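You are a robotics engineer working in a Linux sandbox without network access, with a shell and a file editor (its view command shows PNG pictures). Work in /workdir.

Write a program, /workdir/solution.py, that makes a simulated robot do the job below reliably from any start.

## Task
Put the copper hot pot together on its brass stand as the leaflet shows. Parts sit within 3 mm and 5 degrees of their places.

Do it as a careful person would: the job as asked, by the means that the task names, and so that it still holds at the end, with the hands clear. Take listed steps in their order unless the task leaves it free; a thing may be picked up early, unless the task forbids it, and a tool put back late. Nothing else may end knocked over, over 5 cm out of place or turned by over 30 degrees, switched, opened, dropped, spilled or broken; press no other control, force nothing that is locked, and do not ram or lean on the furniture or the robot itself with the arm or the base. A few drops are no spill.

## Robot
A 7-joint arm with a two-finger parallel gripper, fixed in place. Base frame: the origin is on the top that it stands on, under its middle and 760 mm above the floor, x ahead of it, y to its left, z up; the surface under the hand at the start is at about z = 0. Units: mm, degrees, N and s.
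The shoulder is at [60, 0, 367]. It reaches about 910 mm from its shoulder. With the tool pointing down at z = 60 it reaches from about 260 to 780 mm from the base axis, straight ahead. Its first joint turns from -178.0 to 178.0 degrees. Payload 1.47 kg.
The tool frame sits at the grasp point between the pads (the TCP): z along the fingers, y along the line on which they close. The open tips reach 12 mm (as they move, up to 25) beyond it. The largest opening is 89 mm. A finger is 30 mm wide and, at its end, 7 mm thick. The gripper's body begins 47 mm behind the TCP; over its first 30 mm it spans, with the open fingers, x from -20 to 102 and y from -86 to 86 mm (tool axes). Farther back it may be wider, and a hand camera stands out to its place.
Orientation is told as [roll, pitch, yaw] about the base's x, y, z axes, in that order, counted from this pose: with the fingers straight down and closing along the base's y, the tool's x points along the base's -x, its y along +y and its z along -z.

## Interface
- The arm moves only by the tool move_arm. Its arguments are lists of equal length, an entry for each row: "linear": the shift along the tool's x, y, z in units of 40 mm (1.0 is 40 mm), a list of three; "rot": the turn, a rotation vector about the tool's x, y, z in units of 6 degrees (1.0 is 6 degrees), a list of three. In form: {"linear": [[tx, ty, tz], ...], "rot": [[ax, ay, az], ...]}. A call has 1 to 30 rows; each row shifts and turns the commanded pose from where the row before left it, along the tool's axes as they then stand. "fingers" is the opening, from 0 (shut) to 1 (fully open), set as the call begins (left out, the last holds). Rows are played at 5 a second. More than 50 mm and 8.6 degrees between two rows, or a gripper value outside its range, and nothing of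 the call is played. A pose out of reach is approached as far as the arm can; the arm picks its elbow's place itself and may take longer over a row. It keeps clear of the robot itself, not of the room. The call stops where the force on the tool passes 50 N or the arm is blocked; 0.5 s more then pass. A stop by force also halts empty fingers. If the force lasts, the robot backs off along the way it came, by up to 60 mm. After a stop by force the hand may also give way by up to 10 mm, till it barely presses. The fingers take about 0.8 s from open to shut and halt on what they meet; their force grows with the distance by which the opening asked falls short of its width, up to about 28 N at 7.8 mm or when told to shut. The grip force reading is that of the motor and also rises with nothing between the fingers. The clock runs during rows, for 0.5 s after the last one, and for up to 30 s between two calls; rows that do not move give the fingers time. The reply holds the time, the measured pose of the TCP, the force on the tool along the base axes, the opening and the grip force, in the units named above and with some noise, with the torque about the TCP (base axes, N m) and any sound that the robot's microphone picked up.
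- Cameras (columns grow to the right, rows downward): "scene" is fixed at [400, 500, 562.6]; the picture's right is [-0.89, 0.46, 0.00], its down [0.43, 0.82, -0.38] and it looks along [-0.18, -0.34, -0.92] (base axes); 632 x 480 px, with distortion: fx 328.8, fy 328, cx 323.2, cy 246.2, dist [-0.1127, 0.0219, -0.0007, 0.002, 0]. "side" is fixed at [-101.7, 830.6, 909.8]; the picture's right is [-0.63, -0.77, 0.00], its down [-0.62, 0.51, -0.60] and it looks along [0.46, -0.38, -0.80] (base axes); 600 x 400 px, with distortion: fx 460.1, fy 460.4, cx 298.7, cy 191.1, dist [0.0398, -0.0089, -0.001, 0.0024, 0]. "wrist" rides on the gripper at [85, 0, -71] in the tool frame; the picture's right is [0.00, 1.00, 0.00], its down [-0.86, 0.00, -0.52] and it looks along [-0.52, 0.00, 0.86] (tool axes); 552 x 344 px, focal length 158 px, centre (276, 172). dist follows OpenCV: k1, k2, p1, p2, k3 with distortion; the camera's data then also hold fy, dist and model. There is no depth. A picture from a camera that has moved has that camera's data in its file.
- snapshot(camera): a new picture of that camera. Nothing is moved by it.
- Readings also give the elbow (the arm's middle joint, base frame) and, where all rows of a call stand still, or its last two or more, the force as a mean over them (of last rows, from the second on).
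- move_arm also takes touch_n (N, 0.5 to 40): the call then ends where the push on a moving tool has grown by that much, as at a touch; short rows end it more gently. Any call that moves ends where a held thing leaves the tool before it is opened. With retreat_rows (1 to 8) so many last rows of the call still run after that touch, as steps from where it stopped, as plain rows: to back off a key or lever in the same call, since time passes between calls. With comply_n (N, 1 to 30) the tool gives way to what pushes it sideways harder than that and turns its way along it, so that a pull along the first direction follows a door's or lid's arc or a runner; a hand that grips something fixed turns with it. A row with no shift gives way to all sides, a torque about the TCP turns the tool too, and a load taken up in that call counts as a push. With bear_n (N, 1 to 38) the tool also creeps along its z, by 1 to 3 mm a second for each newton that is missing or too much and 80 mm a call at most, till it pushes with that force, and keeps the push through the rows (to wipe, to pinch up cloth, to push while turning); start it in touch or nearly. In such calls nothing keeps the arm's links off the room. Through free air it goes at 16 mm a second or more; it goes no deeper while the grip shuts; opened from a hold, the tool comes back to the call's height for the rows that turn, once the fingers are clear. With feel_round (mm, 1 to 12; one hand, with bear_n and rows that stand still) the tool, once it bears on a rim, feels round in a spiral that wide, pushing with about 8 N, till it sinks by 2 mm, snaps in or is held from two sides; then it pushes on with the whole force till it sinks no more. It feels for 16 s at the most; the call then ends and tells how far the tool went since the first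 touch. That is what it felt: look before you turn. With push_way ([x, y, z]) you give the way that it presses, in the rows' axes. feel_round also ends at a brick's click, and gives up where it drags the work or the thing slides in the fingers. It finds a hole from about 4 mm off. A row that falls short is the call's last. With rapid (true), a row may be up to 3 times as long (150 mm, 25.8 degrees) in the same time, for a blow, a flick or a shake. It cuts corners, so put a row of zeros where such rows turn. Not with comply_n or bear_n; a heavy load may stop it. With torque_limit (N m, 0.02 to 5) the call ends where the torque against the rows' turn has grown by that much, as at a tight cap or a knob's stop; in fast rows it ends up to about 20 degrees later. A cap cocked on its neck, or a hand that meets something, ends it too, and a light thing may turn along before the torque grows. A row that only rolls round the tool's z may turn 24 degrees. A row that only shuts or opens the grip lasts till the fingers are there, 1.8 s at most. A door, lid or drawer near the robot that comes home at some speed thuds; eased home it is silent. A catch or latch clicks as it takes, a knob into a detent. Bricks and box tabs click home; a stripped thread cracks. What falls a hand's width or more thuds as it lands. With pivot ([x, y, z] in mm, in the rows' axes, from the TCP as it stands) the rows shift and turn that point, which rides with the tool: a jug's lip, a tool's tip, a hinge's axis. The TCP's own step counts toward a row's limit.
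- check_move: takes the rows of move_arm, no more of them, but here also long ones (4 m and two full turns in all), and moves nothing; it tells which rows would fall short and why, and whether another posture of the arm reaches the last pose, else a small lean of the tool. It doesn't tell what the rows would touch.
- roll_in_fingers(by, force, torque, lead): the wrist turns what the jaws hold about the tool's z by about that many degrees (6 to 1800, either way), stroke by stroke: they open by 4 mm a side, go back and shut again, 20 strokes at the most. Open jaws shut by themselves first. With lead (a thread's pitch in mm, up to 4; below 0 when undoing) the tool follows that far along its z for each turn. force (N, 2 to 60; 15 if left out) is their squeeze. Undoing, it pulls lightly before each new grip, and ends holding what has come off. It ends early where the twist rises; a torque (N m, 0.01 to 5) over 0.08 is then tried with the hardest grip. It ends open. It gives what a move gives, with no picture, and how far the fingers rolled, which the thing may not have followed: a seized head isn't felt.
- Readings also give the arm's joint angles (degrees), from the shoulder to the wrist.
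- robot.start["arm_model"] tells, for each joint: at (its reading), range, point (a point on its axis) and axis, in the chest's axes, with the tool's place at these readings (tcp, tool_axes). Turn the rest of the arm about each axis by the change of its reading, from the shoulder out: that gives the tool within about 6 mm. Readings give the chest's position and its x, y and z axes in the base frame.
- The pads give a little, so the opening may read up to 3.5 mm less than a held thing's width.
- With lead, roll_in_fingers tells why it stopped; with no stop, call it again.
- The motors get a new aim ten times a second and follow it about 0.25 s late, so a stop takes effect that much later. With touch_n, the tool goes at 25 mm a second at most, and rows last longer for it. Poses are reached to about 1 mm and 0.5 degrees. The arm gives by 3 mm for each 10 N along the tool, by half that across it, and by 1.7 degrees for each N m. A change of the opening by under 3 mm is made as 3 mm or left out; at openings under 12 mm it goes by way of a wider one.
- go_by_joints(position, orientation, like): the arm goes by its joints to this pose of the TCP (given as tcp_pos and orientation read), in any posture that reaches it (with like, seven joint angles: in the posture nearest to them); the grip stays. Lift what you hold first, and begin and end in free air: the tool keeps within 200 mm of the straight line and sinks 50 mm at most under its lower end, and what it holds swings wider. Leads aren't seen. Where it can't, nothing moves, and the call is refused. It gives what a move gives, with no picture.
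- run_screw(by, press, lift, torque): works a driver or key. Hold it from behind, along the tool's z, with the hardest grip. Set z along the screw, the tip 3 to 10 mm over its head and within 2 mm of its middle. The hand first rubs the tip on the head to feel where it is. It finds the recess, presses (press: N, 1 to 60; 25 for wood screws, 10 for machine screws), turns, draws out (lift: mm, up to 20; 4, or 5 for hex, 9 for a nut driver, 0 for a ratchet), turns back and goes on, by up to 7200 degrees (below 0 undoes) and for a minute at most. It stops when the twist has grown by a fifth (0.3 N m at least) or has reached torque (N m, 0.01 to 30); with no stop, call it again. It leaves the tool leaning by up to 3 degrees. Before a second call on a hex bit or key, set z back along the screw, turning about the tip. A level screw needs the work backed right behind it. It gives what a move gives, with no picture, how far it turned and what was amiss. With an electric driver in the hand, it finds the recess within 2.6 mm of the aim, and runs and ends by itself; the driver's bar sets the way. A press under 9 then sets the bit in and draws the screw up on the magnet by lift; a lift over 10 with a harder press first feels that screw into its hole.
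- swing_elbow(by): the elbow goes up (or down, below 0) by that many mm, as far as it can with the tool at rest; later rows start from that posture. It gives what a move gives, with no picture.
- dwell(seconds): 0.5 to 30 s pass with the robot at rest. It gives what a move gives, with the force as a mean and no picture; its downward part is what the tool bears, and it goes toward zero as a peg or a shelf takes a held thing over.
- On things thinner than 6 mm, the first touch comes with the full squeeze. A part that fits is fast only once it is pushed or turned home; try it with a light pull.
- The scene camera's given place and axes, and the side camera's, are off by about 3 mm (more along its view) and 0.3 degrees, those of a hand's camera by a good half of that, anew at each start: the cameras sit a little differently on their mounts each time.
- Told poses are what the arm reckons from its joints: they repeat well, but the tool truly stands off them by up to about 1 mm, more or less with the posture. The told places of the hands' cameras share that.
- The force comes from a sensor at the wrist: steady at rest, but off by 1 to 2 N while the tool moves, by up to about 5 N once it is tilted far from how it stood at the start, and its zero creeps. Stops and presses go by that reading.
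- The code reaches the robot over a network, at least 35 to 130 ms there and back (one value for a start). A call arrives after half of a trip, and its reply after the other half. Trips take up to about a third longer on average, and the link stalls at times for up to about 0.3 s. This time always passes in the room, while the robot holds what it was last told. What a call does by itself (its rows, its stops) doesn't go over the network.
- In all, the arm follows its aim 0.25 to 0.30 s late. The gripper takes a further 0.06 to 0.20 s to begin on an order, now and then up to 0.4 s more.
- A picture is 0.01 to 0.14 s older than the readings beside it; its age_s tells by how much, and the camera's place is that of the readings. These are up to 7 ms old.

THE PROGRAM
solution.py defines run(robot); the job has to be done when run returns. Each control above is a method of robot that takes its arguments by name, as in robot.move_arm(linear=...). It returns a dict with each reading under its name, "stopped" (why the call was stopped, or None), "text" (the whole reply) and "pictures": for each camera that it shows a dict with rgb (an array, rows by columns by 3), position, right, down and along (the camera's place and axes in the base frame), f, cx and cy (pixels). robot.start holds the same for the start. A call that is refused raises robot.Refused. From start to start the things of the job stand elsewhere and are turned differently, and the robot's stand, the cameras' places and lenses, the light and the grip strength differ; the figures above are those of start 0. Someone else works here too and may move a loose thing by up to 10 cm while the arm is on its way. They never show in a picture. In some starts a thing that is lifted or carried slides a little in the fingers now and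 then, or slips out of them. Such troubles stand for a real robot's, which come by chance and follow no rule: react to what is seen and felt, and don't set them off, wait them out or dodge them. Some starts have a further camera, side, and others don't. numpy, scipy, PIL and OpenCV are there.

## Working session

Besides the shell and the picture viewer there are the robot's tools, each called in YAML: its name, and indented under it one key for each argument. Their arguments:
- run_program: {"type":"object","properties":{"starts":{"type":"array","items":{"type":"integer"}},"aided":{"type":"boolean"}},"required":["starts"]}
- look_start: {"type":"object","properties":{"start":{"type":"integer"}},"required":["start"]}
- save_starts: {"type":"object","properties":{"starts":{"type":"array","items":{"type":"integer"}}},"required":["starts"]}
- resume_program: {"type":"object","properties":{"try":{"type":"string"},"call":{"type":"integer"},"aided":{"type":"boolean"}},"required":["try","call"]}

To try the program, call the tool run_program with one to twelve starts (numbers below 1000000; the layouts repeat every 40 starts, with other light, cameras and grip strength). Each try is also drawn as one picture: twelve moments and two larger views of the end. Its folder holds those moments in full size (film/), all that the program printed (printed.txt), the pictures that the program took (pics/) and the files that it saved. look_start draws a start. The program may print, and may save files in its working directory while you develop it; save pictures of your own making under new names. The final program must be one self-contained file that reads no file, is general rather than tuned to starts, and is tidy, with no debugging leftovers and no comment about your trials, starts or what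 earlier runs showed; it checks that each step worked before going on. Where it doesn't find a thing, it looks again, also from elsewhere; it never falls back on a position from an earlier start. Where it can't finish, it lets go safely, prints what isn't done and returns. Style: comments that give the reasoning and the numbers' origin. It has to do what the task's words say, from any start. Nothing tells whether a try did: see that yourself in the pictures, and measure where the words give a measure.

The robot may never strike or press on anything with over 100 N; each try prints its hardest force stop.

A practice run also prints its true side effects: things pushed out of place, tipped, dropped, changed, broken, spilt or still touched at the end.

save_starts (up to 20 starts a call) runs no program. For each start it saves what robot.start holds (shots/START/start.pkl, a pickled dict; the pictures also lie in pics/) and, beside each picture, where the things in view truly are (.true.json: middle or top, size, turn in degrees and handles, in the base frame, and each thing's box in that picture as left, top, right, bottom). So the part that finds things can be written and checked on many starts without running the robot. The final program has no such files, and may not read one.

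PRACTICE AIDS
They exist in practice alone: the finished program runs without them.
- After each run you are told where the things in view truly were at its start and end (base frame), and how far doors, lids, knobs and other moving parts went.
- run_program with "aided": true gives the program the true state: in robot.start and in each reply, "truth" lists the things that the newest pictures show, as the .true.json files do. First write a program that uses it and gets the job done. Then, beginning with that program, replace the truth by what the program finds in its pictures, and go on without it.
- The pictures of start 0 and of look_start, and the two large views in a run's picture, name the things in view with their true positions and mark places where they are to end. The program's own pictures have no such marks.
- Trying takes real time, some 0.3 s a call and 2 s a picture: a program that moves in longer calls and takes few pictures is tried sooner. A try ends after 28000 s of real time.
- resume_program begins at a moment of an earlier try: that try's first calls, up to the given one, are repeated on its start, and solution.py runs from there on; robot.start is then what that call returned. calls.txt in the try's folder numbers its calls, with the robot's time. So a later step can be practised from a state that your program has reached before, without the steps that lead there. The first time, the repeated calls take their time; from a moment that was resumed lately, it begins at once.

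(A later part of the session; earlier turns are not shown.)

run_program:
  starts: [328,329,330,331,332,333,334,335,336,337,338,339]
  aided: false

```text
start 328: the program ran to its end; ended at 575 s after 247 calls; force stops 0; side effects: none; picture: runs/040_start328/film.png
truly, at the start (base frame, mm): steel fuel cup middle [577.0, -641.0, 15.0], turned 121.0 degrees; black flame ring middle [602.0, -338.0, 10.0], turned -111.0 degrees; copper chimney pot middle [403.0, -583.0, 56.0], turned -112.0 degrees; steel divider middle [618.0, -226.0, 27.0], turned -90.0 degrees; steel divider middle [570.0, -226.0, 27.0], turned 90.0 degrees; copper ring lid middle [408.0, -151.0, 19.0], turned 10.0 degrees; brass flue middle [584.0, -120.0, 33.0], turned -160.0 degrees; damper cap middle [552.0, 6.0, 15.0], turned -146.0 degrees; brass burner stand middle [454.0, -346.0, 29.0], turned 85.0 degrees; divider rack middle [594.0, -226.0, 9.0], turned 90.0 degrees; leaflet middle [54.0, -473.0, 133.0], turned 74.0 degrees
truly, at the end (base frame, mm): steel fuel cup middle [454.0, -346.0, 23.0], turned 130.0 degrees; black flame ring middle [454.0, -346.0, 40.0], turned -176.0 degrees; copper chimney pot middle [455.0, -346.0, 106.0], turned -95.0 degrees; steel divider middle [459.0, -296.0, 83.0], turned 85.0 degrees; steel divider middle [450.0, -396.0, 83.0], turned -95.0 degrees; copper ring lid middle [455.0, -346.0, 123.0], turned -96.0 degrees; brass flue middle [455.0, -346.0, 183.0], turned 180.0 degrees; damper cap middle [455.0, -346.0, 223.0], turned 180.0 degrees; brass burner stand middle [454.0, -346.0, 29.0], turned 85.0 degrees; divider rack middle [596.0, -226.0, 9.0], turned 90.0 degrees
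The pot has moved by 92 mm.
The ring has slid by 2 mm in the fingers.
The hot pot is put together.

start 329: the program ran to its end; ended at 918 s after 367 calls; force stops 0; side effects: none; picture: runs/040_start329/film.png
truly, at the start (base frame, mm): steel fuel cup middle [589.0, -310.0, 15.0], turned 157.0 degrees; black flame ring middle [561.0, -463.0, 10.0], turned -85.0 degrees; copper chimney pot middle [398.0, -557.0, 56.0], turned 87.0 degrees; steel divider middle [612.0, -165.0, 27.0], turned -90.0 degrees; steel divider middle [564.0, -164.0, 27.0], turned 90.0 degrees; copper ring lid middle [403.0, -13.0, 19.0], turned 99.0 degrees; brass flue middle [350.0, -163.0, 33.0], turned 47.0 degrees; damper cap middle [635.0, -3.0, 15.0], turned 14.0 degrees; brass burner stand middle [454.0, -296.0, 29.0], turned 85.0 degrees; divider rack middle [588.0, -165.0, 9.0], turned 90.0 degrees
truly, at the end (base frame, mm): steel fuel cup middle [454.0, -296.0, 23.0], turned 153.0 degrees; black flame ring middle [454.0, -296.0, 40.0], turned -76.0 degrees; copper chimney pot middle [454.0, -296.0, 106.0], turned 86.0 degrees; steel divider middle [450.0, -347.0, 83.0], turned -95.0 degrees; steel divider middle [458.0, -246.0, 83.0], turned 86.0 degrees; copper ring lid middle [454.0, -297.0, 123.0], turned 85.0 degrees; brass flue middle [455.0, -297.0, 183.0], turned 12.0 degrees; damper cap middle [455.0, -297.0, 223.0], turned -21.0 degrees; brass burner stand middle [454.0, -296.0, 29.0], turned 85.0 degrees; divider rack middle [584.0, -165.0, 9.0], turned 89.0 degrees
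Setback with the ring: the ring isn't between the fingers.
Setback with the first divider: the held thing left the tool.
The hot pot is put together.

start 330: the program ran to its end; ended at 577 s after 241 calls; force stops 0; side effects: none; picture: runs/040_start330/film.png
truly, at the start (base frame, mm): steel fuel cup middle [611.0, -79.0, 15.0], turned 6.0 degrees; black flame ring middle [827.0, -67.0, 10.0], turned 102.0 degrees; copper chimney pot middle [707.0, -208.0, 56.0], turned -37.0 degrees; steel divider middle [595.0, 203.0, 27.0], turned -58.0 degrees; steel divider middle [554.0, 177.0, 27.0], turned 122.0 degrees; copper ring lid middle [319.0, 170.0, 19.0], turned 52.0 degrees; brass flue middle [403.0, 311.0, 33.0], turned 153.0 degrees; damper cap middle [430.0, 426.0, 15.0], turned 177.0 degrees; brass burner stand middle [530.0, 41.0, 29.0], turned 130.0 degrees; divider rack middle [574.0, 190.0, 9.0], turned 122.0 degrees
truly, at the end (base frame, mm): steel fuel cup middle [531.0, 42.0, 23.0], turned 31.0 degrees; black flame ring middle [532.0, 42.0, 40.0], turned 112.0 degrees; copper chimney pot middle [531.0, 41.0, 106.0], turned -50.0 degrees; steel divider middle [498.0, 80.0, 83.0], turned 130.0 degrees; steel divider middle [563.0, 2.0, 83.0], turned -51.0 degrees; copper ring lid middle [532.0, 41.0, 123.0], turned -50.0 degrees; brass flue middle [530.0, 41.0, 183.0], turned 118.0 degrees; damper cap middle [530.0, 41.0, 223.0], turned 142.0 degrees; brass burner stand middle [530.0, 41.0, 29.0], turned 130.0 degrees; divider rack middle [574.0, 190.0, 9.0], turned 122.0 degrees; leaflet middle [384.0, -269.0, 133.0], turned 140.0 degrees
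The pot has moved by 101 mm.
The lid has slid by 2 mm in the fingers.
The hot pot is put together.

start 331: the program ran to its end; ended at 566 s after 236 calls; force stops 0; side effects: none; picture: runs/040_start331/film.png
truly, at the start (base frame, mm): steel fuel cup middle [457.0, -435.0, 15.0], turned 108.0 degrees; black flame ring middle [491.0, -560.0, 10.0], turned 102.0 degrees; copper chimney pot middle [297.0, -553.0, 56.0], turned -92.0 degrees; steel divider middle [464.0, -142.0, 27.0], turned -96.0 degrees; steel divider middle [417.0, -137.0, 27.0], turned 84.0 degrees; copper ring lid middle [347.0, 47.0, 19.0], turned 81.0 degrees; brass flue middle [499.0, 47.0, 33.0], turned -59.0 degrees; damper cap middle [305.0, -113.0, 15.0], turned -91.0 degrees; leaflet middle [11.0, -407.0, 133.0], turned 71.0 degrees; brass burner stand middle [354.0, -296.0, 29.0], turned 85.0 degrees
truly, at the end (base frame, mm): steel fuel cup middle [354.0, -296.0, 23.0], turned 104.0 degrees; black flame ring middle [354.0, -296.0, 40.0], turned 112.0 degrees; copper chimney pot middle [355.0, -296.0, 106.0], turned -94.0 degrees; steel divider middle [352.0, -345.0, 83.0], turned -94.0 degrees; steel divider middle [358.0, -246.0, 83.0], turned 86.0 degrees; copper ring lid middle [356.0, -296.0, 123.0], turned 86.0 degrees; brass flue middle [355.0, -296.0, 183.0], turned -109.0 degrees; damper cap middle [356.0, -296.0, 223.0], turned -111.0 degrees; brass burner stand middle [354.0, -296.0, 29.0], turned 85.0 degrees; divider rack middle [441.0, -140.0, 9.0], turned 84.0 degrees; leaflet middle [11.0, -407.0, 133.0], turned 71.0 degrees
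Setback with the lid: something was in the hand's way.
The flue has slid by 1 mm in the fingers.
The hot pot is put together.

start 332: the program ran to its end; ended at 547 s after 234 calls; force stops 0; side effects: none; picture: runs/040_start332/film.png
truly, at the start (base frame, mm): steel fuel cup middle [680.0, 228.0, 15.0], turned 61.0 degrees; black flame ring middle [746.0, 152.0, 10.0], turned 58.0 degrees; copper chimney pot middle [749.0, -109.0, 56.0], turned 93.0 degrees; steel divider middle [579.0, 272.0, 27.0], turned -62.0 degrees; steel divider middle [537.0, 249.0, 27.0], turned 118.0 degrees; copper ring lid middle [331.0, 290.0, 19.0], turned 126.0 degrees; brass flue middle [494.0, 358.0, 33.0], turned 23.0 degrees; damper cap middle [411.0, 461.0, 15.0], turned 104.0 degrees; leaflet middle [406.0, -222.0, 133.0], turned 146.0 degrees; brass burner stand middle [601.0, 112.0, 29.0], turned 130.0 degrees; divider rack middle [558.0, 260.0, 9.0], turned 118.0 degrees
truly, at the end (base frame, mm): steel fuel cup middle [602.0, 112.0, 23.0], turned 56.0 degrees; black flame ring middle [602.0, 112.0, 40.0], turned 72.0 degrees; copper chimney pot middle [602.0, 113.0, 106.0], turned 130.0 degrees; steel divider middle [570.0, 152.0, 83.0], turned 130.0 degrees; steel divider middle [634.0, 74.0, 83.0], turned -51.0 degrees; copper ring lid middle [602.0, 112.0, 123.0], turned 130.0 degrees; brass flue middle [601.0, 113.0, 183.0], turned -13.0 degrees; damper cap middle [601.0, 114.0, 223.0], turned 55.0 degrees; brass burner stand middle [601.0, 112.0, 29.0], turned 130.0 degrees; divider rack middle [558.0, 260.0, 9.0], turned 118.0 degrees
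Setback with the ring: something was in the hand's way.
The cap has slid by 4 mm in the fingers.
The hot pot is put together.

start 333: the program ran to its end; ended at 533 s after 233 calls; force stops 0; side effects: none; picture: runs/040_start333/film.png
truly, at the start (base frame, mm): steel fuel cup middle [623.0, 187.0, 15.0], turned -171.0 degrees; black flame ring middle [676.0, 100.0, 10.0], turned -47.0 degrees; copper chimney pot middle [766.0, -123.0, 56.0], turned 135.0 degrees; steel divider middle [554.0, 237.0, 27.0], turned -50.0 degrees; steel divider middle [517.0, 206.0, 27.0], turned 130.0 degrees; copper ring lid middle [239.0, 140.0, 19.0], turned 105.0 degrees; brass flue middle [477.0, 299.0, 33.0], turned 5.0 degrees; damper cap middle [413.0, 208.0, 15.0], turned 112.0 degrees; brass burner stand middle [530.0, 41.0, 29.0], turned 130.0 degrees; leaflet middle [366.0, -320.0, 133.0], turned 125.0 degrees; divider rack middle [535.0, 222.0, 9.0], turned 130.0 degrees
truly, at the end (base frame, mm): steel fuel cup middle [531.0, 41.0, 23.0], turned -161.0 degrees; black flame ring middle [531.0, 41.0, 40.0], turned -52.0 degrees; copper chimney pot middle [530.0, 42.0, 106.0], turned 130.0 degrees; steel divider middle [497.0, 81.0, 83.0], turned 130.0 degrees; steel divider middle [562.0, 4.0, 83.0], turned -50.0 degrees; copper ring lid middle [530.0, 42.0, 123.0], turned 130.0 degrees; brass flue middle [530.0, 42.0, 183.0], turned -26.0 degrees; damper cap middle [530.0, 42.0, 223.0], turned 91.0 degrees; brass burner stand middle [530.0, 41.0, 29.0], turned 130.0 degrees; divider rack middle [535.0, 222.0, 9.0], turned 130.0 degrees
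The flue has moved by 78 mm.
The hot pot is put together.

start 334: the program ran to its end; ended at 1487 s after 575 calls; force stops 0; side effects: none; picture: runs/040_start334/film.png
truly, at the start (base frame, mm): steel fuel cup middle [519.0, -516.0, 15.0], turned 157.0 degrees; black flame ring middle [211.0, -391.0, 10.0], turned -5.0 degrees; copper chimney pot middle [333.0, -620.0, 56.0], turned -158.0 degrees; steel divider middle [470.0, -135.0, 27.0], turned -113.0 degrees; steel divider middle [426.0, -117.0, 27.0], turned 67.0 degrees; copper ring lid middle [270.0, -107.0, 19.0], turned -158.0 degrees; brass flue middle [550.0, -293.0, 33.0], turned 108.0 degrees; damper cap middle [462.0, 35.0, 15.0], turned 11.0 degrees; leaflet middle [21.0, -433.0, 133.0], turned 83.0 degrees; brass burner stand middle [404.0, -346.0, 29.0], turned 85.0 degrees
truly, at the end (base frame, mm): steel fuel cup middle [405.0, -347.0, 23.0], turned 157.0 degrees; black flame ring middle [405.0, -347.0, 40.0], turned 21.0 degrees; copper chimney pot middle [404.0, -347.0, 106.0], turned -95.0 degrees; steel divider middle [409.0, -298.0, 83.0], turned 85.0 degrees; steel divider middle [400.0, -396.0, 83.0], turned -95.0 degrees; copper ring lid middle [405.0, -347.0, 123.0], turned -93.0 degrees; brass flue middle [405.0, -347.0, 183.0], turned 46.0 degrees; damper cap middle [406.0, -346.0, 223.0], turned -39.0 degrees; brass burner stand middle [404.0, -346.0, 29.0], turned 85.0 degrees; divider rack middle [442.0, -121.0, 9.0], turned 67.0 degrees
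The cup has slid by 5 mm in the fingers.
Setback with the cup: the cup has swung too far in the fingers.
Setback with the cup: the held thing left the tool.
The cup has slid by 5 mm in the fingers.
The pot has slid by 2 mm in the fingers.
Setback with the second divider: the held thing left the tool.
Setback with the second divider: the held thing left the tool.
Setback with the second divider: the held thing left the tool.
Setback with the second divider: the held thing left the tool.
The lid has slid by 8 mm in the fingers.
The hot pot is put together.

start 335: the program ran to its end; ended at 572 s after 239 calls; force stops 0; side effects: none; picture: runs/040_start335/film.png
truly, at the start (base frame, mm): steel fuel cup middle [441.0, 556.0, 15.0], turned 27.0 degrees; black flame ring middle [559.0, 574.0, 10.0], turned 50.0 degrees; copper chimney pot middle [516.0, 390.0, 56.0], turned 172.0 degrees; steel divider middle [156.0, 623.0, 27.0], turned -6.0 degrees; steel divider middle [151.0, 576.0, 27.0], turned 174.0 degrees; copper ring lid middle [1.0, 413.0, 19.0], turned -169.0 degrees; brass flue middle [233.0, 313.0, 33.0], turned 5.0 degrees; damper cap middle [67.0, 622.0, 15.0], turned 157.0 degrees; brass burner stand middle [296.0, 454.0, 29.0], turned 175.0 degrees; leaflet middle [440.0, 146.0, 133.0], turned 177.0 degrees; divider rack middle [153.0, 599.0, 9.0], turned 174.0 degrees
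truly, at the end (base frame, mm): steel fuel cup middle [296.0, 454.0, 23.0], turned 37.0 degrees; black flame ring middle [296.0, 454.0, 40.0], turned 74.0 degrees; copper chimney pot middle [297.0, 454.0, 106.0], turned 175.0 degrees; steel divider middle [247.0, 458.0, 83.0], turned 175.0 degrees; steel divider middle [347.0, 450.0, 83.0], turned -5.0 degrees; copper ring lid middle [297.0, 454.0, 123.0], turned 175.0 degrees; brass flue middle [297.0, 454.0, 183.0], turned 15.0 degrees; damper cap middle [297.0, 455.0, 223.0], turned 142.0 degrees; brass burner stand middle [296.0, 454.0, 29.0], turned 175.0 degrees; divider rack middle [153.0, 599.0, 9.0], turned 174.0 degrees; leaflet middle [440.0, 146.0, 133.0], turned 177.0 degrees
Setback with the cap: the cap isn't between the fingers.
The hot pot is put together.

start 336: the program ran to its end; ended at 501 s after 213 calls; force stops 0; side effects: none; picture: runs/040_start336/film.png
truly, at the start (base frame, mm): steel fuel cup middle [563.0, -452.0, 15.0], turned 56.0 degrees; black flame ring middle [522.0, -608.0, 10.0], turned -144.0 degrees; copper chimney pot middle [335.0, -601.0, 56.0], turned 93.0 degrees; steel divider middle [567.0, -252.0, 27.0], turned -126.0 degrees; steel divider middle [528.0, -223.0, 27.0], turned 54.0 degrees; copper ring lid middle [376.0, -103.0, 19.0], turned 96.0 degrees; brass flue middle [513.0, -61.0, 33.0], turned -13.0 degrees; damper cap middle [514.0, 53.0, 15.0], turned 170.0 degrees; leaflet middle [35.0, -452.0, 133.0], turned 94.0 degrees; brass burner stand middle [404.0, -346.0, 29.0], turned 85.0 degrees; divider rack middle [547.0, -238.0, 9.0], turned 54.0 degrees
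truly, at the end (base frame, mm): steel fuel cup middle [404.0, -345.0, 23.0], turned 50.0 degrees; black flame ring middle [404.0, -345.0, 40.0], turned -133.0 degrees; copper chimney pot middle [404.0, -345.0, 106.0], turned 84.0 degrees; steel divider middle [410.0, -294.0, 83.0], turned 84.0 degrees; steel divider middle [399.0, -394.0, 83.0], turned -96.0 degrees; copper ring lid middle [403.0, -345.0, 123.0], turned 83.0 degrees; brass flue middle [404.0, -344.0, 183.0], turned -51.0 degrees; damper cap middle [404.0, -344.0, 223.0], turned 120.0 degrees; brass burner stand middle [404.0, -346.0, 29.0], turned 85.0 degrees; divider rack middle [546.0, -237.0, 9.0], turned 54.0 degrees
The cup has slid by 3 mm in the fingers.
The pot has slid by 25 mm in the fingers.
The hot pot is put together.

start 337: the program ran to its end; ended at 561 s after 240 calls; force stops 0; side effects: none; picture: runs/040_start337/film.png
truly, at the start (base frame, mm): steel fuel cup middle [603.0, -244.0, 15.0], turned 87.0 degrees; black flame ring middle [590.0, -437.0, 10.0], turned -166.0 degrees; copper chimney pot middle [409.0, -551.0, 56.0], turned 37.0 degrees; steel divider middle [609.0, -142.0, 27.0], turned -92.0 degrees; steel divider middle [561.0, -140.0, 27.0], turned 88.0 degrees; copper ring lid middle [363.0, -43.0, 19.0], turned 37.0 degrees; brass flue middle [527.0, -3.0, 33.0], turned 80.0 degrees; damper cap middle [631.0, 8.0, 15.0], turned -174.0 degrees; brass burner stand middle [454.0, -296.0, 29.0], turned 85.0 degrees; divider rack middle [585.0, -141.0, 9.0], turned 88.0 degrees; leaflet middle [154.0, -437.0, 133.0], turned 92.0 degrees
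truly, at the end (base frame, mm): steel fuel cup middle [455.0, -296.0, 23.0], turned 82.0 degrees; black flame ring middle [455.0, -296.0, 40.0], turned 145.0 degrees; copper chimney pot middle [454.0, -297.0, 106.0], turned 85.0 degrees; steel divider middle [459.0, -248.0, 83.0], turned 85.0 degrees; steel divider middle [450.0, -347.0, 83.0], turned -95.0 degrees; copper ring lid middle [455.0, -297.0, 123.0], turned 85.0 degrees; brass flue middle [455.0, -297.0, 183.0], turned 44.0 degrees; damper cap middle [455.0, -297.0, 223.0], turned 151.0 degrees; brass burner stand middle [454.0, -296.0, 29.0], turned 85.0 degrees; divider rack middle [584.0, -141.0, 9.0], turned 88.0 degrees; leaflet middle [154.0, -437.0, 133.0], turned 92.0 degrees
Setback with the ring: the ring isn't between the fingers.
The hot pot is put together.

start 338: the program ran to its end; ended at 567 s after 244 calls; force stops 0; side effects: none; picture: runs/040_start338/film.png
truly, at the start (base frame, mm): steel fuel cup middle [848.0, 58.0, 15.0], turned -18.0 degrees; black flame ring middle [743.0, 198.0, 10.0], turned 159.0 degrees; copper chimney pot middle [736.0, -63.0, 56.0], turned 49.0 degrees; steel divider middle [589.0, 336.0, 27.0], turned -34.0 degrees; steel divider middle [562.0, 296.0, 27.0], turned 146.0 degrees; copper ring lid middle [426.0, 215.0, 19.0], turned 142.0 degrees; brass flue middle [343.0, 427.0, 33.0], turned 118.0 degrees; damper cap middle [440.0, 410.0, 15.0], turned 36.0 degrees; leaflet middle [379.0, -206.0, 133.0], turned 144.0 degrees; brass burner stand middle [601.0, 112.0, 29.0], turned 130.0 degrees
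truly, at the end (base frame, mm): steel fuel cup middle [601.0, 112.0, 23.0], turned -22.0 degrees; black flame ring middle [601.0, 112.0, 40.0], turned 154.0 degrees; copper chimney pot middle [601.0, 113.0, 106.0], turned 130.0 degrees; steel divider middle [568.0, 152.0, 83.0], turned 130.0 degrees; steel divider middle [633.0, 74.0, 83.0], turned -50.0 degrees; copper ring lid middle [601.0, 113.0, 123.0], turned 130.0 degrees; brass flue middle [601.0, 114.0, 183.0], turned 67.0 degrees; damper cap middle [601.0, 113.0, 223.0], turned 1.0 degrees; brass burner stand middle [601.0, 112.0, 29.0], turned 130.0 degrees; divider rack middle [576.0, 317.0, 9.0], turned 146.0 degrees
The cup has slid by 1 mm in the fingers.
The hot pot is put together.

start 339: the program ran to its end; ended at 548 s after 248 calls; force stops 0; side effects: none; picture: runs/040_start339/film.png
truly, at the start (base frame, mm): steel fuel cup middle [379.0, 651.0, 15.0], turned -82.0 degrees; black flame ring middle [539.0, 639.0, 10.0], turned 12.0 degrees; copper chimney pot middle [559.0, 447.0, 56.0], turned -95.0 degrees; steel divider middle [221.0, 594.0, 27.0], turned -11.0 degrees; steel divider middle [212.0, 547.0, 27.0], turned 169.0 degrees; copper ring lid middle [31.0, 422.0, 19.0], turned 120.0 degrees; brass flue middle [112.0, 685.0, 33.0], turned 36.0 degrees; damper cap middle [37.0, 644.0, 15.0], turned -169.0 degrees; divider rack middle [216.0, 570.0, 9.0], turned 169.0 degrees; brass burner stand middle [346.0, 504.0, 29.0], turned 175.0 degrees
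truly, at the end (base frame, mm): steel fuel cup middle [346.0, 504.0, 23.0], turned -88.0 degrees; black flame ring middle [346.0, 504.0, 40.0], turned 22.0 degrees; copper chimney pot middle [347.0, 505.0, 106.0], turned -5.0 degrees; steel divider middle [396.0, 500.0, 83.0], turned -6.0 degrees; steel divider middle [297.0, 509.0, 83.0], turned 175.0 degrees; copper ring lid middle [346.0, 506.0, 123.0], turned 175.0 degrees; brass flue middle [347.0, 505.0, 183.0], turned 0.0 degrees; damper cap middle [347.0, 505.0, 223.0], turned 156.0 degrees; brass burner stand middle [346.0, 504.0, 29.0], turned 175.0 degrees; divider rack middle [216.0, 568.0, 9.0], turned 169.0 degrees
The pot has slid by 1 mm in the fingers.
The lid has slid by 1 mm in the fingers.
The hot pot is put together.
```

run_program:
  starts: [340,341,342,343,344,345,346,347,348,349,350,351]
  aided: false

```text
start 340: the program ran to its end; ended at 585 s after 242 calls; force stops 0; side effects: none; picture: runs/041_start340/film.png
truly, at the start (base frame, mm): steel fuel cup middle [747.0, 168.0, 15.0], turned -164.0 degrees; black flame ring middle [820.0, 15.0, 10.0], turned 9.0 degrees; copper chimney pot middle [704.0, -99.0, 56.0], turned -142.0 degrees; steel divider middle [671.0, 286.0, 27.0], turned -69.0 degrees; steel divider middle [626.0, 269.0, 27.0], turned 111.0 degrees; copper ring lid middle [412.0, 229.0, 19.0], turned 113.0 degrees; brass flue middle [446.0, 515.0, 33.0], turned -117.0 degrees; damper cap middle [540.0, 403.0, 15.0], turned 118.0 degrees; brass burner stand middle [601.0, 112.0, 29.0], turned 130.0 degrees; leaflet middle [385.0, -197.0, 133.0], turned 141.0 degrees; divider rack middle [649.0, 278.0, 9.0], turned 111.0 degrees
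truly, at the end (base frame, mm): steel fuel cup middle [602.0, 112.0, 23.0], turned -163.0 degrees; black flame ring middle [602.0, 112.0, 40.0], turned 19.0 degrees; copper chimney pot middle [601.0, 113.0, 106.0], turned -50.0 degrees; steel divider middle [568.0, 152.0, 83.0], turned 131.0 degrees; steel divider middle [633.0, 75.0, 83.0], turned -50.0 degrees; copper ring lid middle [602.0, 112.0, 123.0], turned 130.0 degrees; brass flue middle [600.0, 113.0, 183.0], turned -170.0 degrees; damper cap middle [601.0, 114.0, 223.0], turned 83.0 degrees; brass burner stand middle [601.0, 112.0, 29.0], turned 130.0 degrees; divider rack middle [649.0, 278.0, 9.0], turned 112.0 degrees
Setback with the cup: the held thing left the tool.
The pot has slid by 2 mm in the fingers.
The hot pot is put together.

start 341: the program ran to its end; ended at 3759 s after 1112 calls; force stops 0; side effects: none; picture: runs/041_start341/film.png
truly, at the start (base frame, mm): steel fuel cup middle [669.0, 129.0, 15.0], turned -105.0 degrees; black flame ring middle [787.0, -48.0, 10.0], turned -63.0 degrees; copper chimney pot middle [640.0, -159.0, 56.0], turned 39.0 degrees; steel divider middle [558.0, 255.0, 27.0], turned -48.0 degrees; steel divider middle [522.0, 223.0, 27.0], turned 132.0 degrees; copper ring lid middle [277.0, 184.0, 19.0], turned 118.0 degrees; brass flue middle [415.0, 266.0, 33.0], turned 134.0 degrees; damper cap middle [356.0, 351.0, 15.0], turned 139.0 degrees; divider rack middle [540.0, 239.0, 9.0], turned 132.0 degrees; brass burner stand middle [530.0, 41.0, 29.0], turned 130.0 degrees
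truly, at the end (base frame, mm): steel fuel cup middle [531.0, 41.0, 23.0], turned -110.0 degrees; black flame ring middle [531.0, 42.0, 40.0], turned -56.0 degrees; copper chimney pot middle [531.0, 42.0, 106.0], turned 130.0 degrees; steel divider middle [563.0, 3.0, 83.0], turned -50.0 degrees; steel divider middle [498.0, 81.0, 83.0], turned 130.0 degrees; copper ring lid middle [531.0, 43.0, 123.0], turned 129.0 degrees; brass flue middle [531.0, 42.0, 183.0], turned 118.0 degrees; damper cap middle [480.0, 112.0, 15.0], turned -47.0 degrees; brass burner stand middle [530.0, 41.0, 29.0], turned 130.0 degrees; divider rack middle [540.0, 239.0, 9.0], turned 131.0 degrees; leaflet middle [374.0, -269.0, 133.0], turned 131.0 degrees
The ring has slid by 2 mm in the fingers.
The pot has slid by 2 mm in the fingers.
Setback with the lid: the held thing left the tool.
The flue has slid by 4 mm in the fingers.
Setback with the cap: the held thing left the tool.
Setback with the cap: the held thing left the tool.
Setback with the cap: the held thing left the tool.
Setback with the cap: the hand can't get at the cap.
Setback with the cap: the hand can't get at the cap.
Setback with the cap: the hand can't get at the cap.
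Setback with the cap: the hand can't get at the cap.
Setback with the cap: the hand can't get at the cap.
Setback with the cap: the hand can't get at the cap.
Setback with the cap: the hand can't get at the cap.
Setback with the cap: the hand can't get at the cap.
Setback with the cap: the hand can't get at the cap.
Setback with the cap: the hand can't get at the cap.
Setback with the cap: the hand can't get at the cap.
Setback with the cap: the hand can't get at the cap.
Setback with the cap: the hand can't get at the cap.
Setback with the cap: the hand can't get at the cap.
Setback with the cap: the hand can't get at the cap.
Setback with the cap: the hand can't get at the cap.
Setback with the cap: the hand can't get at the cap.
Stopped: the cap isn't in its place after 20 tries. Not done: cap.

start 342: the program ran to its end; ended at 587 s after 267 calls; force stops 0; side effects: none; picture: runs/041_start342/film.png
truly, at the start (base frame, mm): steel fuel cup middle [484.0, 588.0, 15.0], turned 95.0 degrees; black flame ring middle [570.0, 631.0, 10.0], turned 174.0 degrees; copper chimney pot middle [596.0, 460.0, 56.0], turned -90.0 degrees; steel divider middle [241.0, 668.0, 27.0], turned -3.0 degrees; steel divider middle [239.0, 620.0, 27.0], turned 177.0 degrees; copper ring lid middle [98.0, 417.0, 19.0], turned 49.0 degrees; brass flue middle [120.0, 691.0, 33.0], turned -144.0 degrees; damper cap middle [41.0, 590.0, 15.0], turned -171.0 degrees; brass burner stand middle [346.0, 504.0, 29.0], turned 175.0 degrees; leaflet middle [463.0, 117.0, 133.0], turned 157.0 degrees; divider rack middle [240.0, 644.0, 9.0], turned 177.0 degrees
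truly, at the end (base frame, mm): steel fuel cup middle [346.0, 505.0, 23.0], turned 103.0 degrees; black flame ring middle [347.0, 505.0, 40.0], turned -71.0 degrees; copper chimney pot middle [347.0, 504.0, 106.0], turned -6.0 degrees; steel divider middle [298.0, 508.0, 83.0], turned 174.0 degrees; steel divider middle [398.0, 499.0, 83.0], turned -6.0 degrees; copper ring lid middle [347.0, 503.0, 123.0], turned -6.0 degrees; brass flue middle [347.0, 504.0, 183.0], turned -180.0 degrees; damper cap middle [348.0, 504.0, 223.0], turned 155.0 degrees; brass burner stand middle [346.0, 504.0, 29.0], turned 175.0 degrees; divider rack middle [240.0, 642.0, 9.0], turned 177.0 degrees
The cup has slid by 2 mm in the fingers.
The hot pot is put together.

start 343: the program ran to its end; ended at 502 s after 211 calls; force stops 0; side effects: none; picture: runs/041_start343/film.png
truly, at the start (base frame, mm): steel fuel cup middle [631.0, 164.0, 15.0], turned 15.0 degrees; black flame ring middle [741.0, 36.0, 10.0], turned -87.0 degrees; copper chimney pot middle [685.0, -174.0, 56.0], turned 135.0 degrees; steel divider middle [516.0, 254.0, 27.0], turned -58.0 degrees; steel divider middle [475.0, 228.0, 27.0], turned 122.0 degrees; copper ring lid middle [292.0, 152.0, 19.0], turned 133.0 degrees; brass flue middle [393.0, 282.0, 33.0], turned 20.0 degrees; damper cap middle [345.0, 414.0, 15.0], turned -10.0 degrees; divider rack middle [496.0, 241.0, 9.0], turned 122.0 degrees; brass burner stand middle [530.0, 41.0, 29.0], turned 130.0 degrees
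truly, at the end (base frame, mm): steel fuel cup middle [531.0, 41.0, 23.0], turned 11.0 degrees; black flame ring middle [531.0, 41.0, 40.0], turned -76.0 degrees; copper chimney pot middle [531.0, 42.0, 106.0], turned 131.0 degrees; steel divider middle [499.0, 79.0, 83.0], turned 131.0 degrees; steel divider middle [564.0, 4.0, 83.0], turned -50.0 degrees; copper ring lid middle [531.0, 42.0, 123.0], turned 131.0 degrees; brass flue middle [532.0, 42.0, 183.0], turned -14.0 degrees; damper cap middle [532.0, 42.0, 223.0], turned -60.0 degrees; brass burner stand middle [530.0, 41.0, 29.0], turned 130.0 degrees; divider rack middle [497.0, 242.0, 9.0], turned 123.0 degrees
The hot pot is put together.

start 344: the program ran to its end; ended at 496 s after 213 calls; force stops 0; side effects: none; picture: runs/041_start344/film.png
truly, at the start (base frame, mm): steel fuel cup middle [590.0, -294.0, 15.0], turned -129.0 degrees; black flame ring middle [283.0, -255.0, 10.0], turned -14.0 degrees; copper chimney pot middle [417.0, -481.0, 56.0], turned 20.0 degrees; steel divider middle [582.0, -70.0, 27.0], turned -83.0 degrees; steel divider middle [534.0, -75.0, 27.0], turned 97.0 degrees; copper ring lid middle [324.0, -33.0, 19.0], turned 176.0 degrees; brass flue middle [553.0, 126.0, 33.0], turned 9.0 degrees; damper cap middle [591.0, 48.0, 15.0], turned 95.0 degrees; divider rack middle [558.0, -72.0, 9.0], turned 97.0 degrees
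truly, at the end (base frame, mm): steel fuel cup middle [454.0, -246.0, 23.0], turned -134.0 degrees; black flame ring middle [454.0, -247.0, 40.0], turned -65.0 degrees; copper chimney pot middle [454.0, -247.0, 106.0], turned 86.0 degrees; steel divider middle [457.0, -197.0, 83.0], turned 86.0 degrees; steel divider middle [450.0, -297.0, 83.0], turned -95.0 degrees; copper ring lid middle [454.0, -247.0, 123.0], turned 85.0 degrees; brass flue middle [454.0, -247.0, 183.0], turned -40.0 degrees; damper cap middle [454.0, -247.0, 223.0], turned 60.0 degrees; brass burner stand middle [454.0, -246.0, 29.0], turned 85.0 degrees; divider rack middle [556.0, -72.0, 9.0], turned 96.0 degrees
The hot pot is put together.

start 345: the program ran to its end; ended at 822 s after 398 calls; force stops 0; side effects: none; picture: runs/041_start345/film.png
truly, at the start (base frame, mm): steel fuel cup middle [632.0, 137.0, 15.0], turned 127.0 degrees; black flame ring middle [585.0, -115.0, 10.0], turned 16.0 degrees; copper chimney pot middle [721.0, -215.0, 56.0], turned 51.0 degrees; steel divider middle [494.0, 227.0, 27.0], turned -68.0 degrees; steel divider middle [449.0, 209.0, 27.0], turned 112.0 degrees; copper ring lid middle [301.0, 144.0, 19.0], turned 141.0 degrees; brass flue middle [357.0, 355.0, 33.0], turned 39.0 degrees; damper cap middle [418.0, 433.0, 15.0], turned 80.0 degrees; divider rack middle [471.0, 218.0, 9.0], turned 112.0 degrees; brass burner stand middle [530.0, 41.0, 29.0], turned 130.0 degrees
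truly, at the end (base frame, mm): steel fuel cup middle [531.0, 41.0, 23.0], turned 117.0 degrees; black flame ring middle [531.0, 41.0, 40.0], turned 41.0 degrees; copper chimney pot middle [530.0, 42.0, 106.0], turned 131.0 degrees; steel divider middle [497.0, 81.0, 83.0], turned 130.0 degrees; steel divider middle [562.0, 4.0, 83.0], turned -49.0 degrees; copper ring lid middle [530.0, 42.0, 123.0], turned 131.0 degrees; brass flue middle [529.0, 42.0, 183.0], turned 5.0 degrees; damper cap middle [528.0, 42.0, 223.0], turned 56.0 degrees; brass burner stand middle [530.0, 41.0, 29.0], turned 130.0 degrees; divider rack middle [471.0, 218.0, 9.0], turned 112.0 degrees; leaflet middle [387.0, -271.0, 133.0], turned 134.0 degrees
Setback with the cup: the cup isn't between the fingers.
Setback with the cup: the cup doesn't go down into its place.
The pot has slid by 27 mm in the fingers.
Setback with the cap: the held thing left the tool.
The hot pot is put together.

start 346: the program ran to its end; ended at 509 s after 216 calls; force stops 0; side effects: none; picture: runs/041_start346/film.png
truly, at the start (base frame, mm): steel fuel cup middle [746.0, 39.0, 15.0], turned -51.0 degrees; black flame ring middle [808.0, -91.0, 10.0], turned -153.0 degrees; copper chimney pot middle [637.0, -165.0, 56.0], turned 53.0 degrees; steel divider middle [494.0, 270.0, 27.0], turned -69.0 degrees; steel divider middle [449.0, 253.0, 27.0], turned 111.0 degrees; copper ring lid middle [311.0, 130.0, 19.0], turned 131.0 degrees; brass flue middle [388.0, 450.0, 33.0], turned -99.0 degrees; damper cap middle [601.0, 211.0, 15.0], turned 42.0 degrees; brass burner stand middle [530.0, 41.0, 29.0], turned 130.0 degrees; leaflet middle [404.0, -243.0, 133.0], turned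 132.0 degrees; divider rack middle [472.0, 262.0, 9.0], turned 111.0 degrees
truly, at the end (base frame, mm): steel fuel cup middle [531.0, 41.0, 23.0], turned -42.0 degrees; black flame ring middle [531.0, 42.0, 40.0], turned -129.0 degrees; copper chimney pot middle [530.0, 41.0, 106.0], turned 130.0 degrees; steel divider middle [497.0, 78.0, 83.0], turned 131.0 degrees; steel divider middle [562.0, 3.0, 83.0], turned -50.0 degrees; copper ring lid middle [529.0, 41.0, 123.0], turned 131.0 degrees; brass flue middle [529.0, 41.0, 183.0], turned -150.0 degrees; damper cap middle [529.0, 41.0, 223.0], turned 37.0 degrees; brass burner stand middle [530.0, 41.0, 29.0], turned 130.0 degrees; leaflet middle [404.0, -243.0, 133.0], turned 132.0 degrees; divider rack middle [472.0, 262.0, 9.0], turned 111.0 degrees
The cup has moved by 75 mm.
The hot pot is put together.

start 347: the program ran to its end; ended at 644 s after 262 calls; force stops 0; side effects: none; picture: runs/041_start347/film.png
truly, at the start (base frame, mm): steel fuel cup middle [604.0, 101.0, 15.0], turned 106.0 degrees; black flame ring middle [707.0, -59.0, 10.0], turned -128.0 degrees; copper chimney pot middle [601.0, -176.0, 56.0], turned 141.0 degrees; steel divider middle [520.0, 202.0, 27.0], turned -41.0 degrees; steel divider middle [489.0, 166.0, 27.0], turned 139.0 degrees; copper ring lid middle [271.0, 171.0, 19.0], turned 159.0 degrees; brass flue middle [245.0, 371.0, 33.0], turned -50.0 degrees; damper cap middle [426.0, 263.0, 15.0], turned -174.0 degrees; leaflet middle [328.0, -283.0, 133.0], turned 125.0 degrees; brass burner stand middle [460.0, 41.0, 29.0], turned 130.0 degrees
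truly, at the end (base frame, mm): steel fuel cup middle [460.0, 42.0, 23.0], turned 101.0 degrees; black flame ring middle [460.0, 42.0, 40.0], turned -109.0 degrees; copper chimney pot middle [460.0, 41.0, 106.0], turned 129.0 degrees; steel divider middle [492.0, 3.0, 83.0], turned -51.0 degrees; steel divider middle [428.0, 80.0, 83.0], turned 129.0 degrees; copper ring lid middle [460.0, 42.0, 123.0], turned 130.0 degrees; brass flue middle [461.0, 42.0, 183.0], turned -99.0 degrees; damper cap middle [461.0, 42.0, 223.0], turned 113.0 degrees; brass burner stand middle [460.0, 41.0, 29.0], turned 130.0 degrees; divider rack middle [431.0, 186.0, 9.0], turned 138.0 degrees; leaflet middle [328.0, -283.0, 133.0], turned 125.0 degrees
Setback with the ring: the held thing left the tool.
The pot has slid by 5 mm in the fingers.
The rack has moved by 74 mm.
The flue has slid by 2 mm in the fingers.
The hot pot is put together.

start 348: the program ran to its end; ended at 563 s after 236 calls; force stops 0; side effects: none; picture: runs/041_start348/film.png
truly, at the start (base frame, mm): steel fuel cup middle [772.0, -57.0, 15.0], turned 21.0 degrees; black flame ring middle [400.0, -88.0, 10.0], turned -99.0 degrees; copper chimney pot middle [671.0, -177.0, 56.0], turned -118.0 degrees; steel divider middle [532.0, 224.0, 27.0], turned -50.0 degrees; steel divider middle [495.0, 193.0, 27.0], turned 130.0 degrees; copper ring lid middle [301.0, 104.0, 19.0], turned 131.0 degrees; brass flue middle [325.0, 289.0, 33.0], turned -85.0 degrees; damper cap middle [404.0, 428.0, 15.0], turned 33.0 degrees; leaflet middle [366.0, -303.0, 133.0], turned 133.0 degrees; brass burner stand middle [530.0, 41.0, 29.0], turned 130.0 degrees
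truly, at the end (base frame, mm): steel fuel cup middle [531.0, 42.0, 23.0], turned -44.0 degrees; black flame ring middle [531.0, 42.0, 40.0], turned -59.0 degrees; copper chimney pot middle [531.0, 41.0, 106.0], turned -51.0 degrees; steel divider middle [499.0, 81.0, 83.0], turned 129.0 degrees; steel divider middle [562.0, 3.0, 83.0], turned -51.0 degrees; copper ring lid middle [531.0, 41.0, 123.0], turned 129.0 degrees; brass flue middle [532.0, 42.0, 183.0], turned -115.0 degrees; damper cap middle [532.0, 41.0, 223.0], turned -2.0 degrees; brass burner stand middle [530.0, 41.0, 29.0], turned 130.0 degrees; divider rack middle [512.0, 207.0, 9.0], turned 129.0 degrees
The flue has moved by 57 mm.
The hot pot is put together.

start 349: the program ran to its end; ended at 578 s after 239 calls; force stops 0; side effects: none; picture: runs/041_start349/film.png
truly, at the start (base frame, mm): steel fuel cup middle [235.0, -439.0, 15.0], turned 131.0 degrees; black flame ring middle [555.0, -419.0, 10.0], turned -166.0 degrees; copper chimney pot middle [441.0, -635.0, 56.0], turned 87.0 degrees; steel divider middle [540.0, -207.0, 27.0], turned -115.0 degrees; steel divider middle [496.0, -187.0, 27.0], turned 65.0 degrees; copper ring lid middle [320.0, -116.0, 19.0], turned 90.0 degrees; brass flue middle [534.0, 16.0, 33.0], turned -73.0 degrees; damper cap middle [536.0, -101.0, 15.0], turned -92.0 degrees; divider rack middle [518.0, -197.0, 9.0], turned 65.0 degrees; brass burner stand middle [404.0, -346.0, 29.0], turned 85.0 degrees
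truly, at the end (base frame, mm): steel fuel cup middle [404.0, -346.0, 23.0], turned 157.0 degrees; black flame ring middle [404.0, -346.0, 40.0], turned -171.0 degrees; copper chimney pot middle [405.0, -347.0, 106.0], turned 85.0 degrees; steel divider middle [409.0, -297.0, 83.0], turned 86.0 degrees; steel divider middle [401.0, -397.0, 83.0], turned -95.0 degrees; copper ring lid middle [405.0, -347.0, 123.0], turned 85.0 degrees; brass flue middle [405.0, -347.0, 183.0], turned -123.0 degrees; damper cap middle [406.0, -348.0, 223.0], turned -125.0 degrees; brass burner stand middle [404.0, -346.0, 29.0], turned 85.0 degrees; divider rack middle [518.0, -197.0, 9.0], turned 66.0 degrees; leaflet middle [52.0, -444.0, 133.0], turned 80.0 degrees
The pot has slid by 6 mm in the fingers.
Setback with the lid: the lid isn't between the fingers.
The cap has slid by 7 mm in the fingers.
The hot pot is put together.

start 350: the program ran to its end; ended at 725 s after 310 calls; force stops 0; side effects: none; picture: runs/041_start350/film.png
truly, at the start (base frame, mm): steel fuel cup middle [544.0, -542.0, 15.0], turned 109.0 degrees; black flame ring middle [541.0, -671.0, 10.0], turned -100.0 degrees; copper chimney pot middle [386.0, -543.0, 56.0], turned 92.0 degrees; steel divider middle [617.0, -233.0, 27.0], turned -98.0 degrees; steel divider middle [569.0, -226.0, 27.0], turned 82.0 degrees; copper ring lid middle [388.0, -140.0, 19.0], turned 19.0 degrees; brass flue middle [615.0, -120.0, 33.0], turned -175.0 degrees; damper cap middle [596.0, 32.0, 15.0], turned -8.0 degrees; divider rack middle [593.0, -229.0, 9.0], turned 82.0 degrees; brass burner stand middle [454.0, -346.0, 29.0], turned 85.0 degrees
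truly, at the end (base frame, mm): steel fuel cup middle [454.0, -346.0, 23.0], turned 88.0 degrees; black flame ring middle [455.0, -345.0, 40.0], turned -92.0 degrees; copper chimney pot middle [454.0, -347.0, 106.0], turned 85.0 degrees; steel divider middle [458.0, -297.0, 83.0], turned 85.0 degrees; steel divider middle [450.0, -398.0, 83.0], turned -95.0 degrees; copper ring lid middle [454.0, -348.0, 123.0], turned 85.0 degrees; brass flue middle [455.0, -347.0, 183.0], turned 166.0 degrees; damper cap middle [455.0, -348.0, 223.0], turned -64.0 degrees; brass burner stand middle [454.0, -346.0, 29.0], turned 85.0 degrees; divider rack middle [591.0, -229.0, 9.0], turned 82.0 degrees; leaflet middle [101.0, -440.0, 133.0], turned 92.0 degrees
The lid has slid by 5 mm in the fingers.
Setback with the cap: the held thing left the tool.
The hot pot is put together.

start 351: the program ran to its end; ended at 577 s after 241 calls; force stops 0; side effects: none; picture: runs/041_start351/film.png
truly, at the start (base frame, mm): steel fuel cup middle [492.0, 31.0, 15.0], turned 10.0 degrees; black flame ring middle [633.0, 275.0, 10.0], turned -75.0 degrees; copper chimney pot middle [666.0, -22.0, 56.0], turned 122.0 degrees; steel divider middle [559.0, 375.0, 27.0], turned -47.0 degrees; steel divider middle [524.0, 342.0, 27.0], turned 133.0 degrees; copper ring lid middle [264.0, 310.0, 19.0], turned -45.0 degrees; brass flue middle [328.0, 429.0, 33.0], turned 22.0 degrees; damper cap middle [403.0, 517.0, 15.0], turned -131.0 degrees; divider rack middle [541.0, 359.0, 9.0], turned 133.0 degrees; brass burner stand middle [530.0, 183.0, 29.0], turned 130.0 degrees
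truly, at the end (base frame, mm): steel fuel cup middle [530.0, 183.0, 23.0], turned 35.0 degrees; black flame ring middle [530.0, 183.0, 40.0], turned -80.0 degrees; copper chimney pot middle [530.0, 182.0, 106.0], turned 130.0 degrees; steel divider middle [499.0, 220.0, 83.0], turned 130.0 degrees; steel divider middle [563.0, 144.0, 83.0], turned -50.0 degrees; copper ring lid middle [531.0, 182.0, 123.0], turned -50.0 degrees; brass flue middle [531.0, 183.0, 183.0], turned -11.0 degrees; damper cap middle [531.0, 183.0, 223.0], turned -167.0 degrees; brass burner stand middle [530.0, 183.0, 29.0], turned 130.0 degrees; divider rack middle [539.0, 357.0, 9.0], turned 133.0 degrees; leaflet middle [422.0, -124.0, 133.0], turned 134.0 degrees
The pot has slid by 1 mm in the fingers.
Setback with the lid: the held thing left the tool.
The lid has slid by 7 mm in the fingers.
The flue has slid by 3 mm in the fingers.
The hot pot is put together.
```

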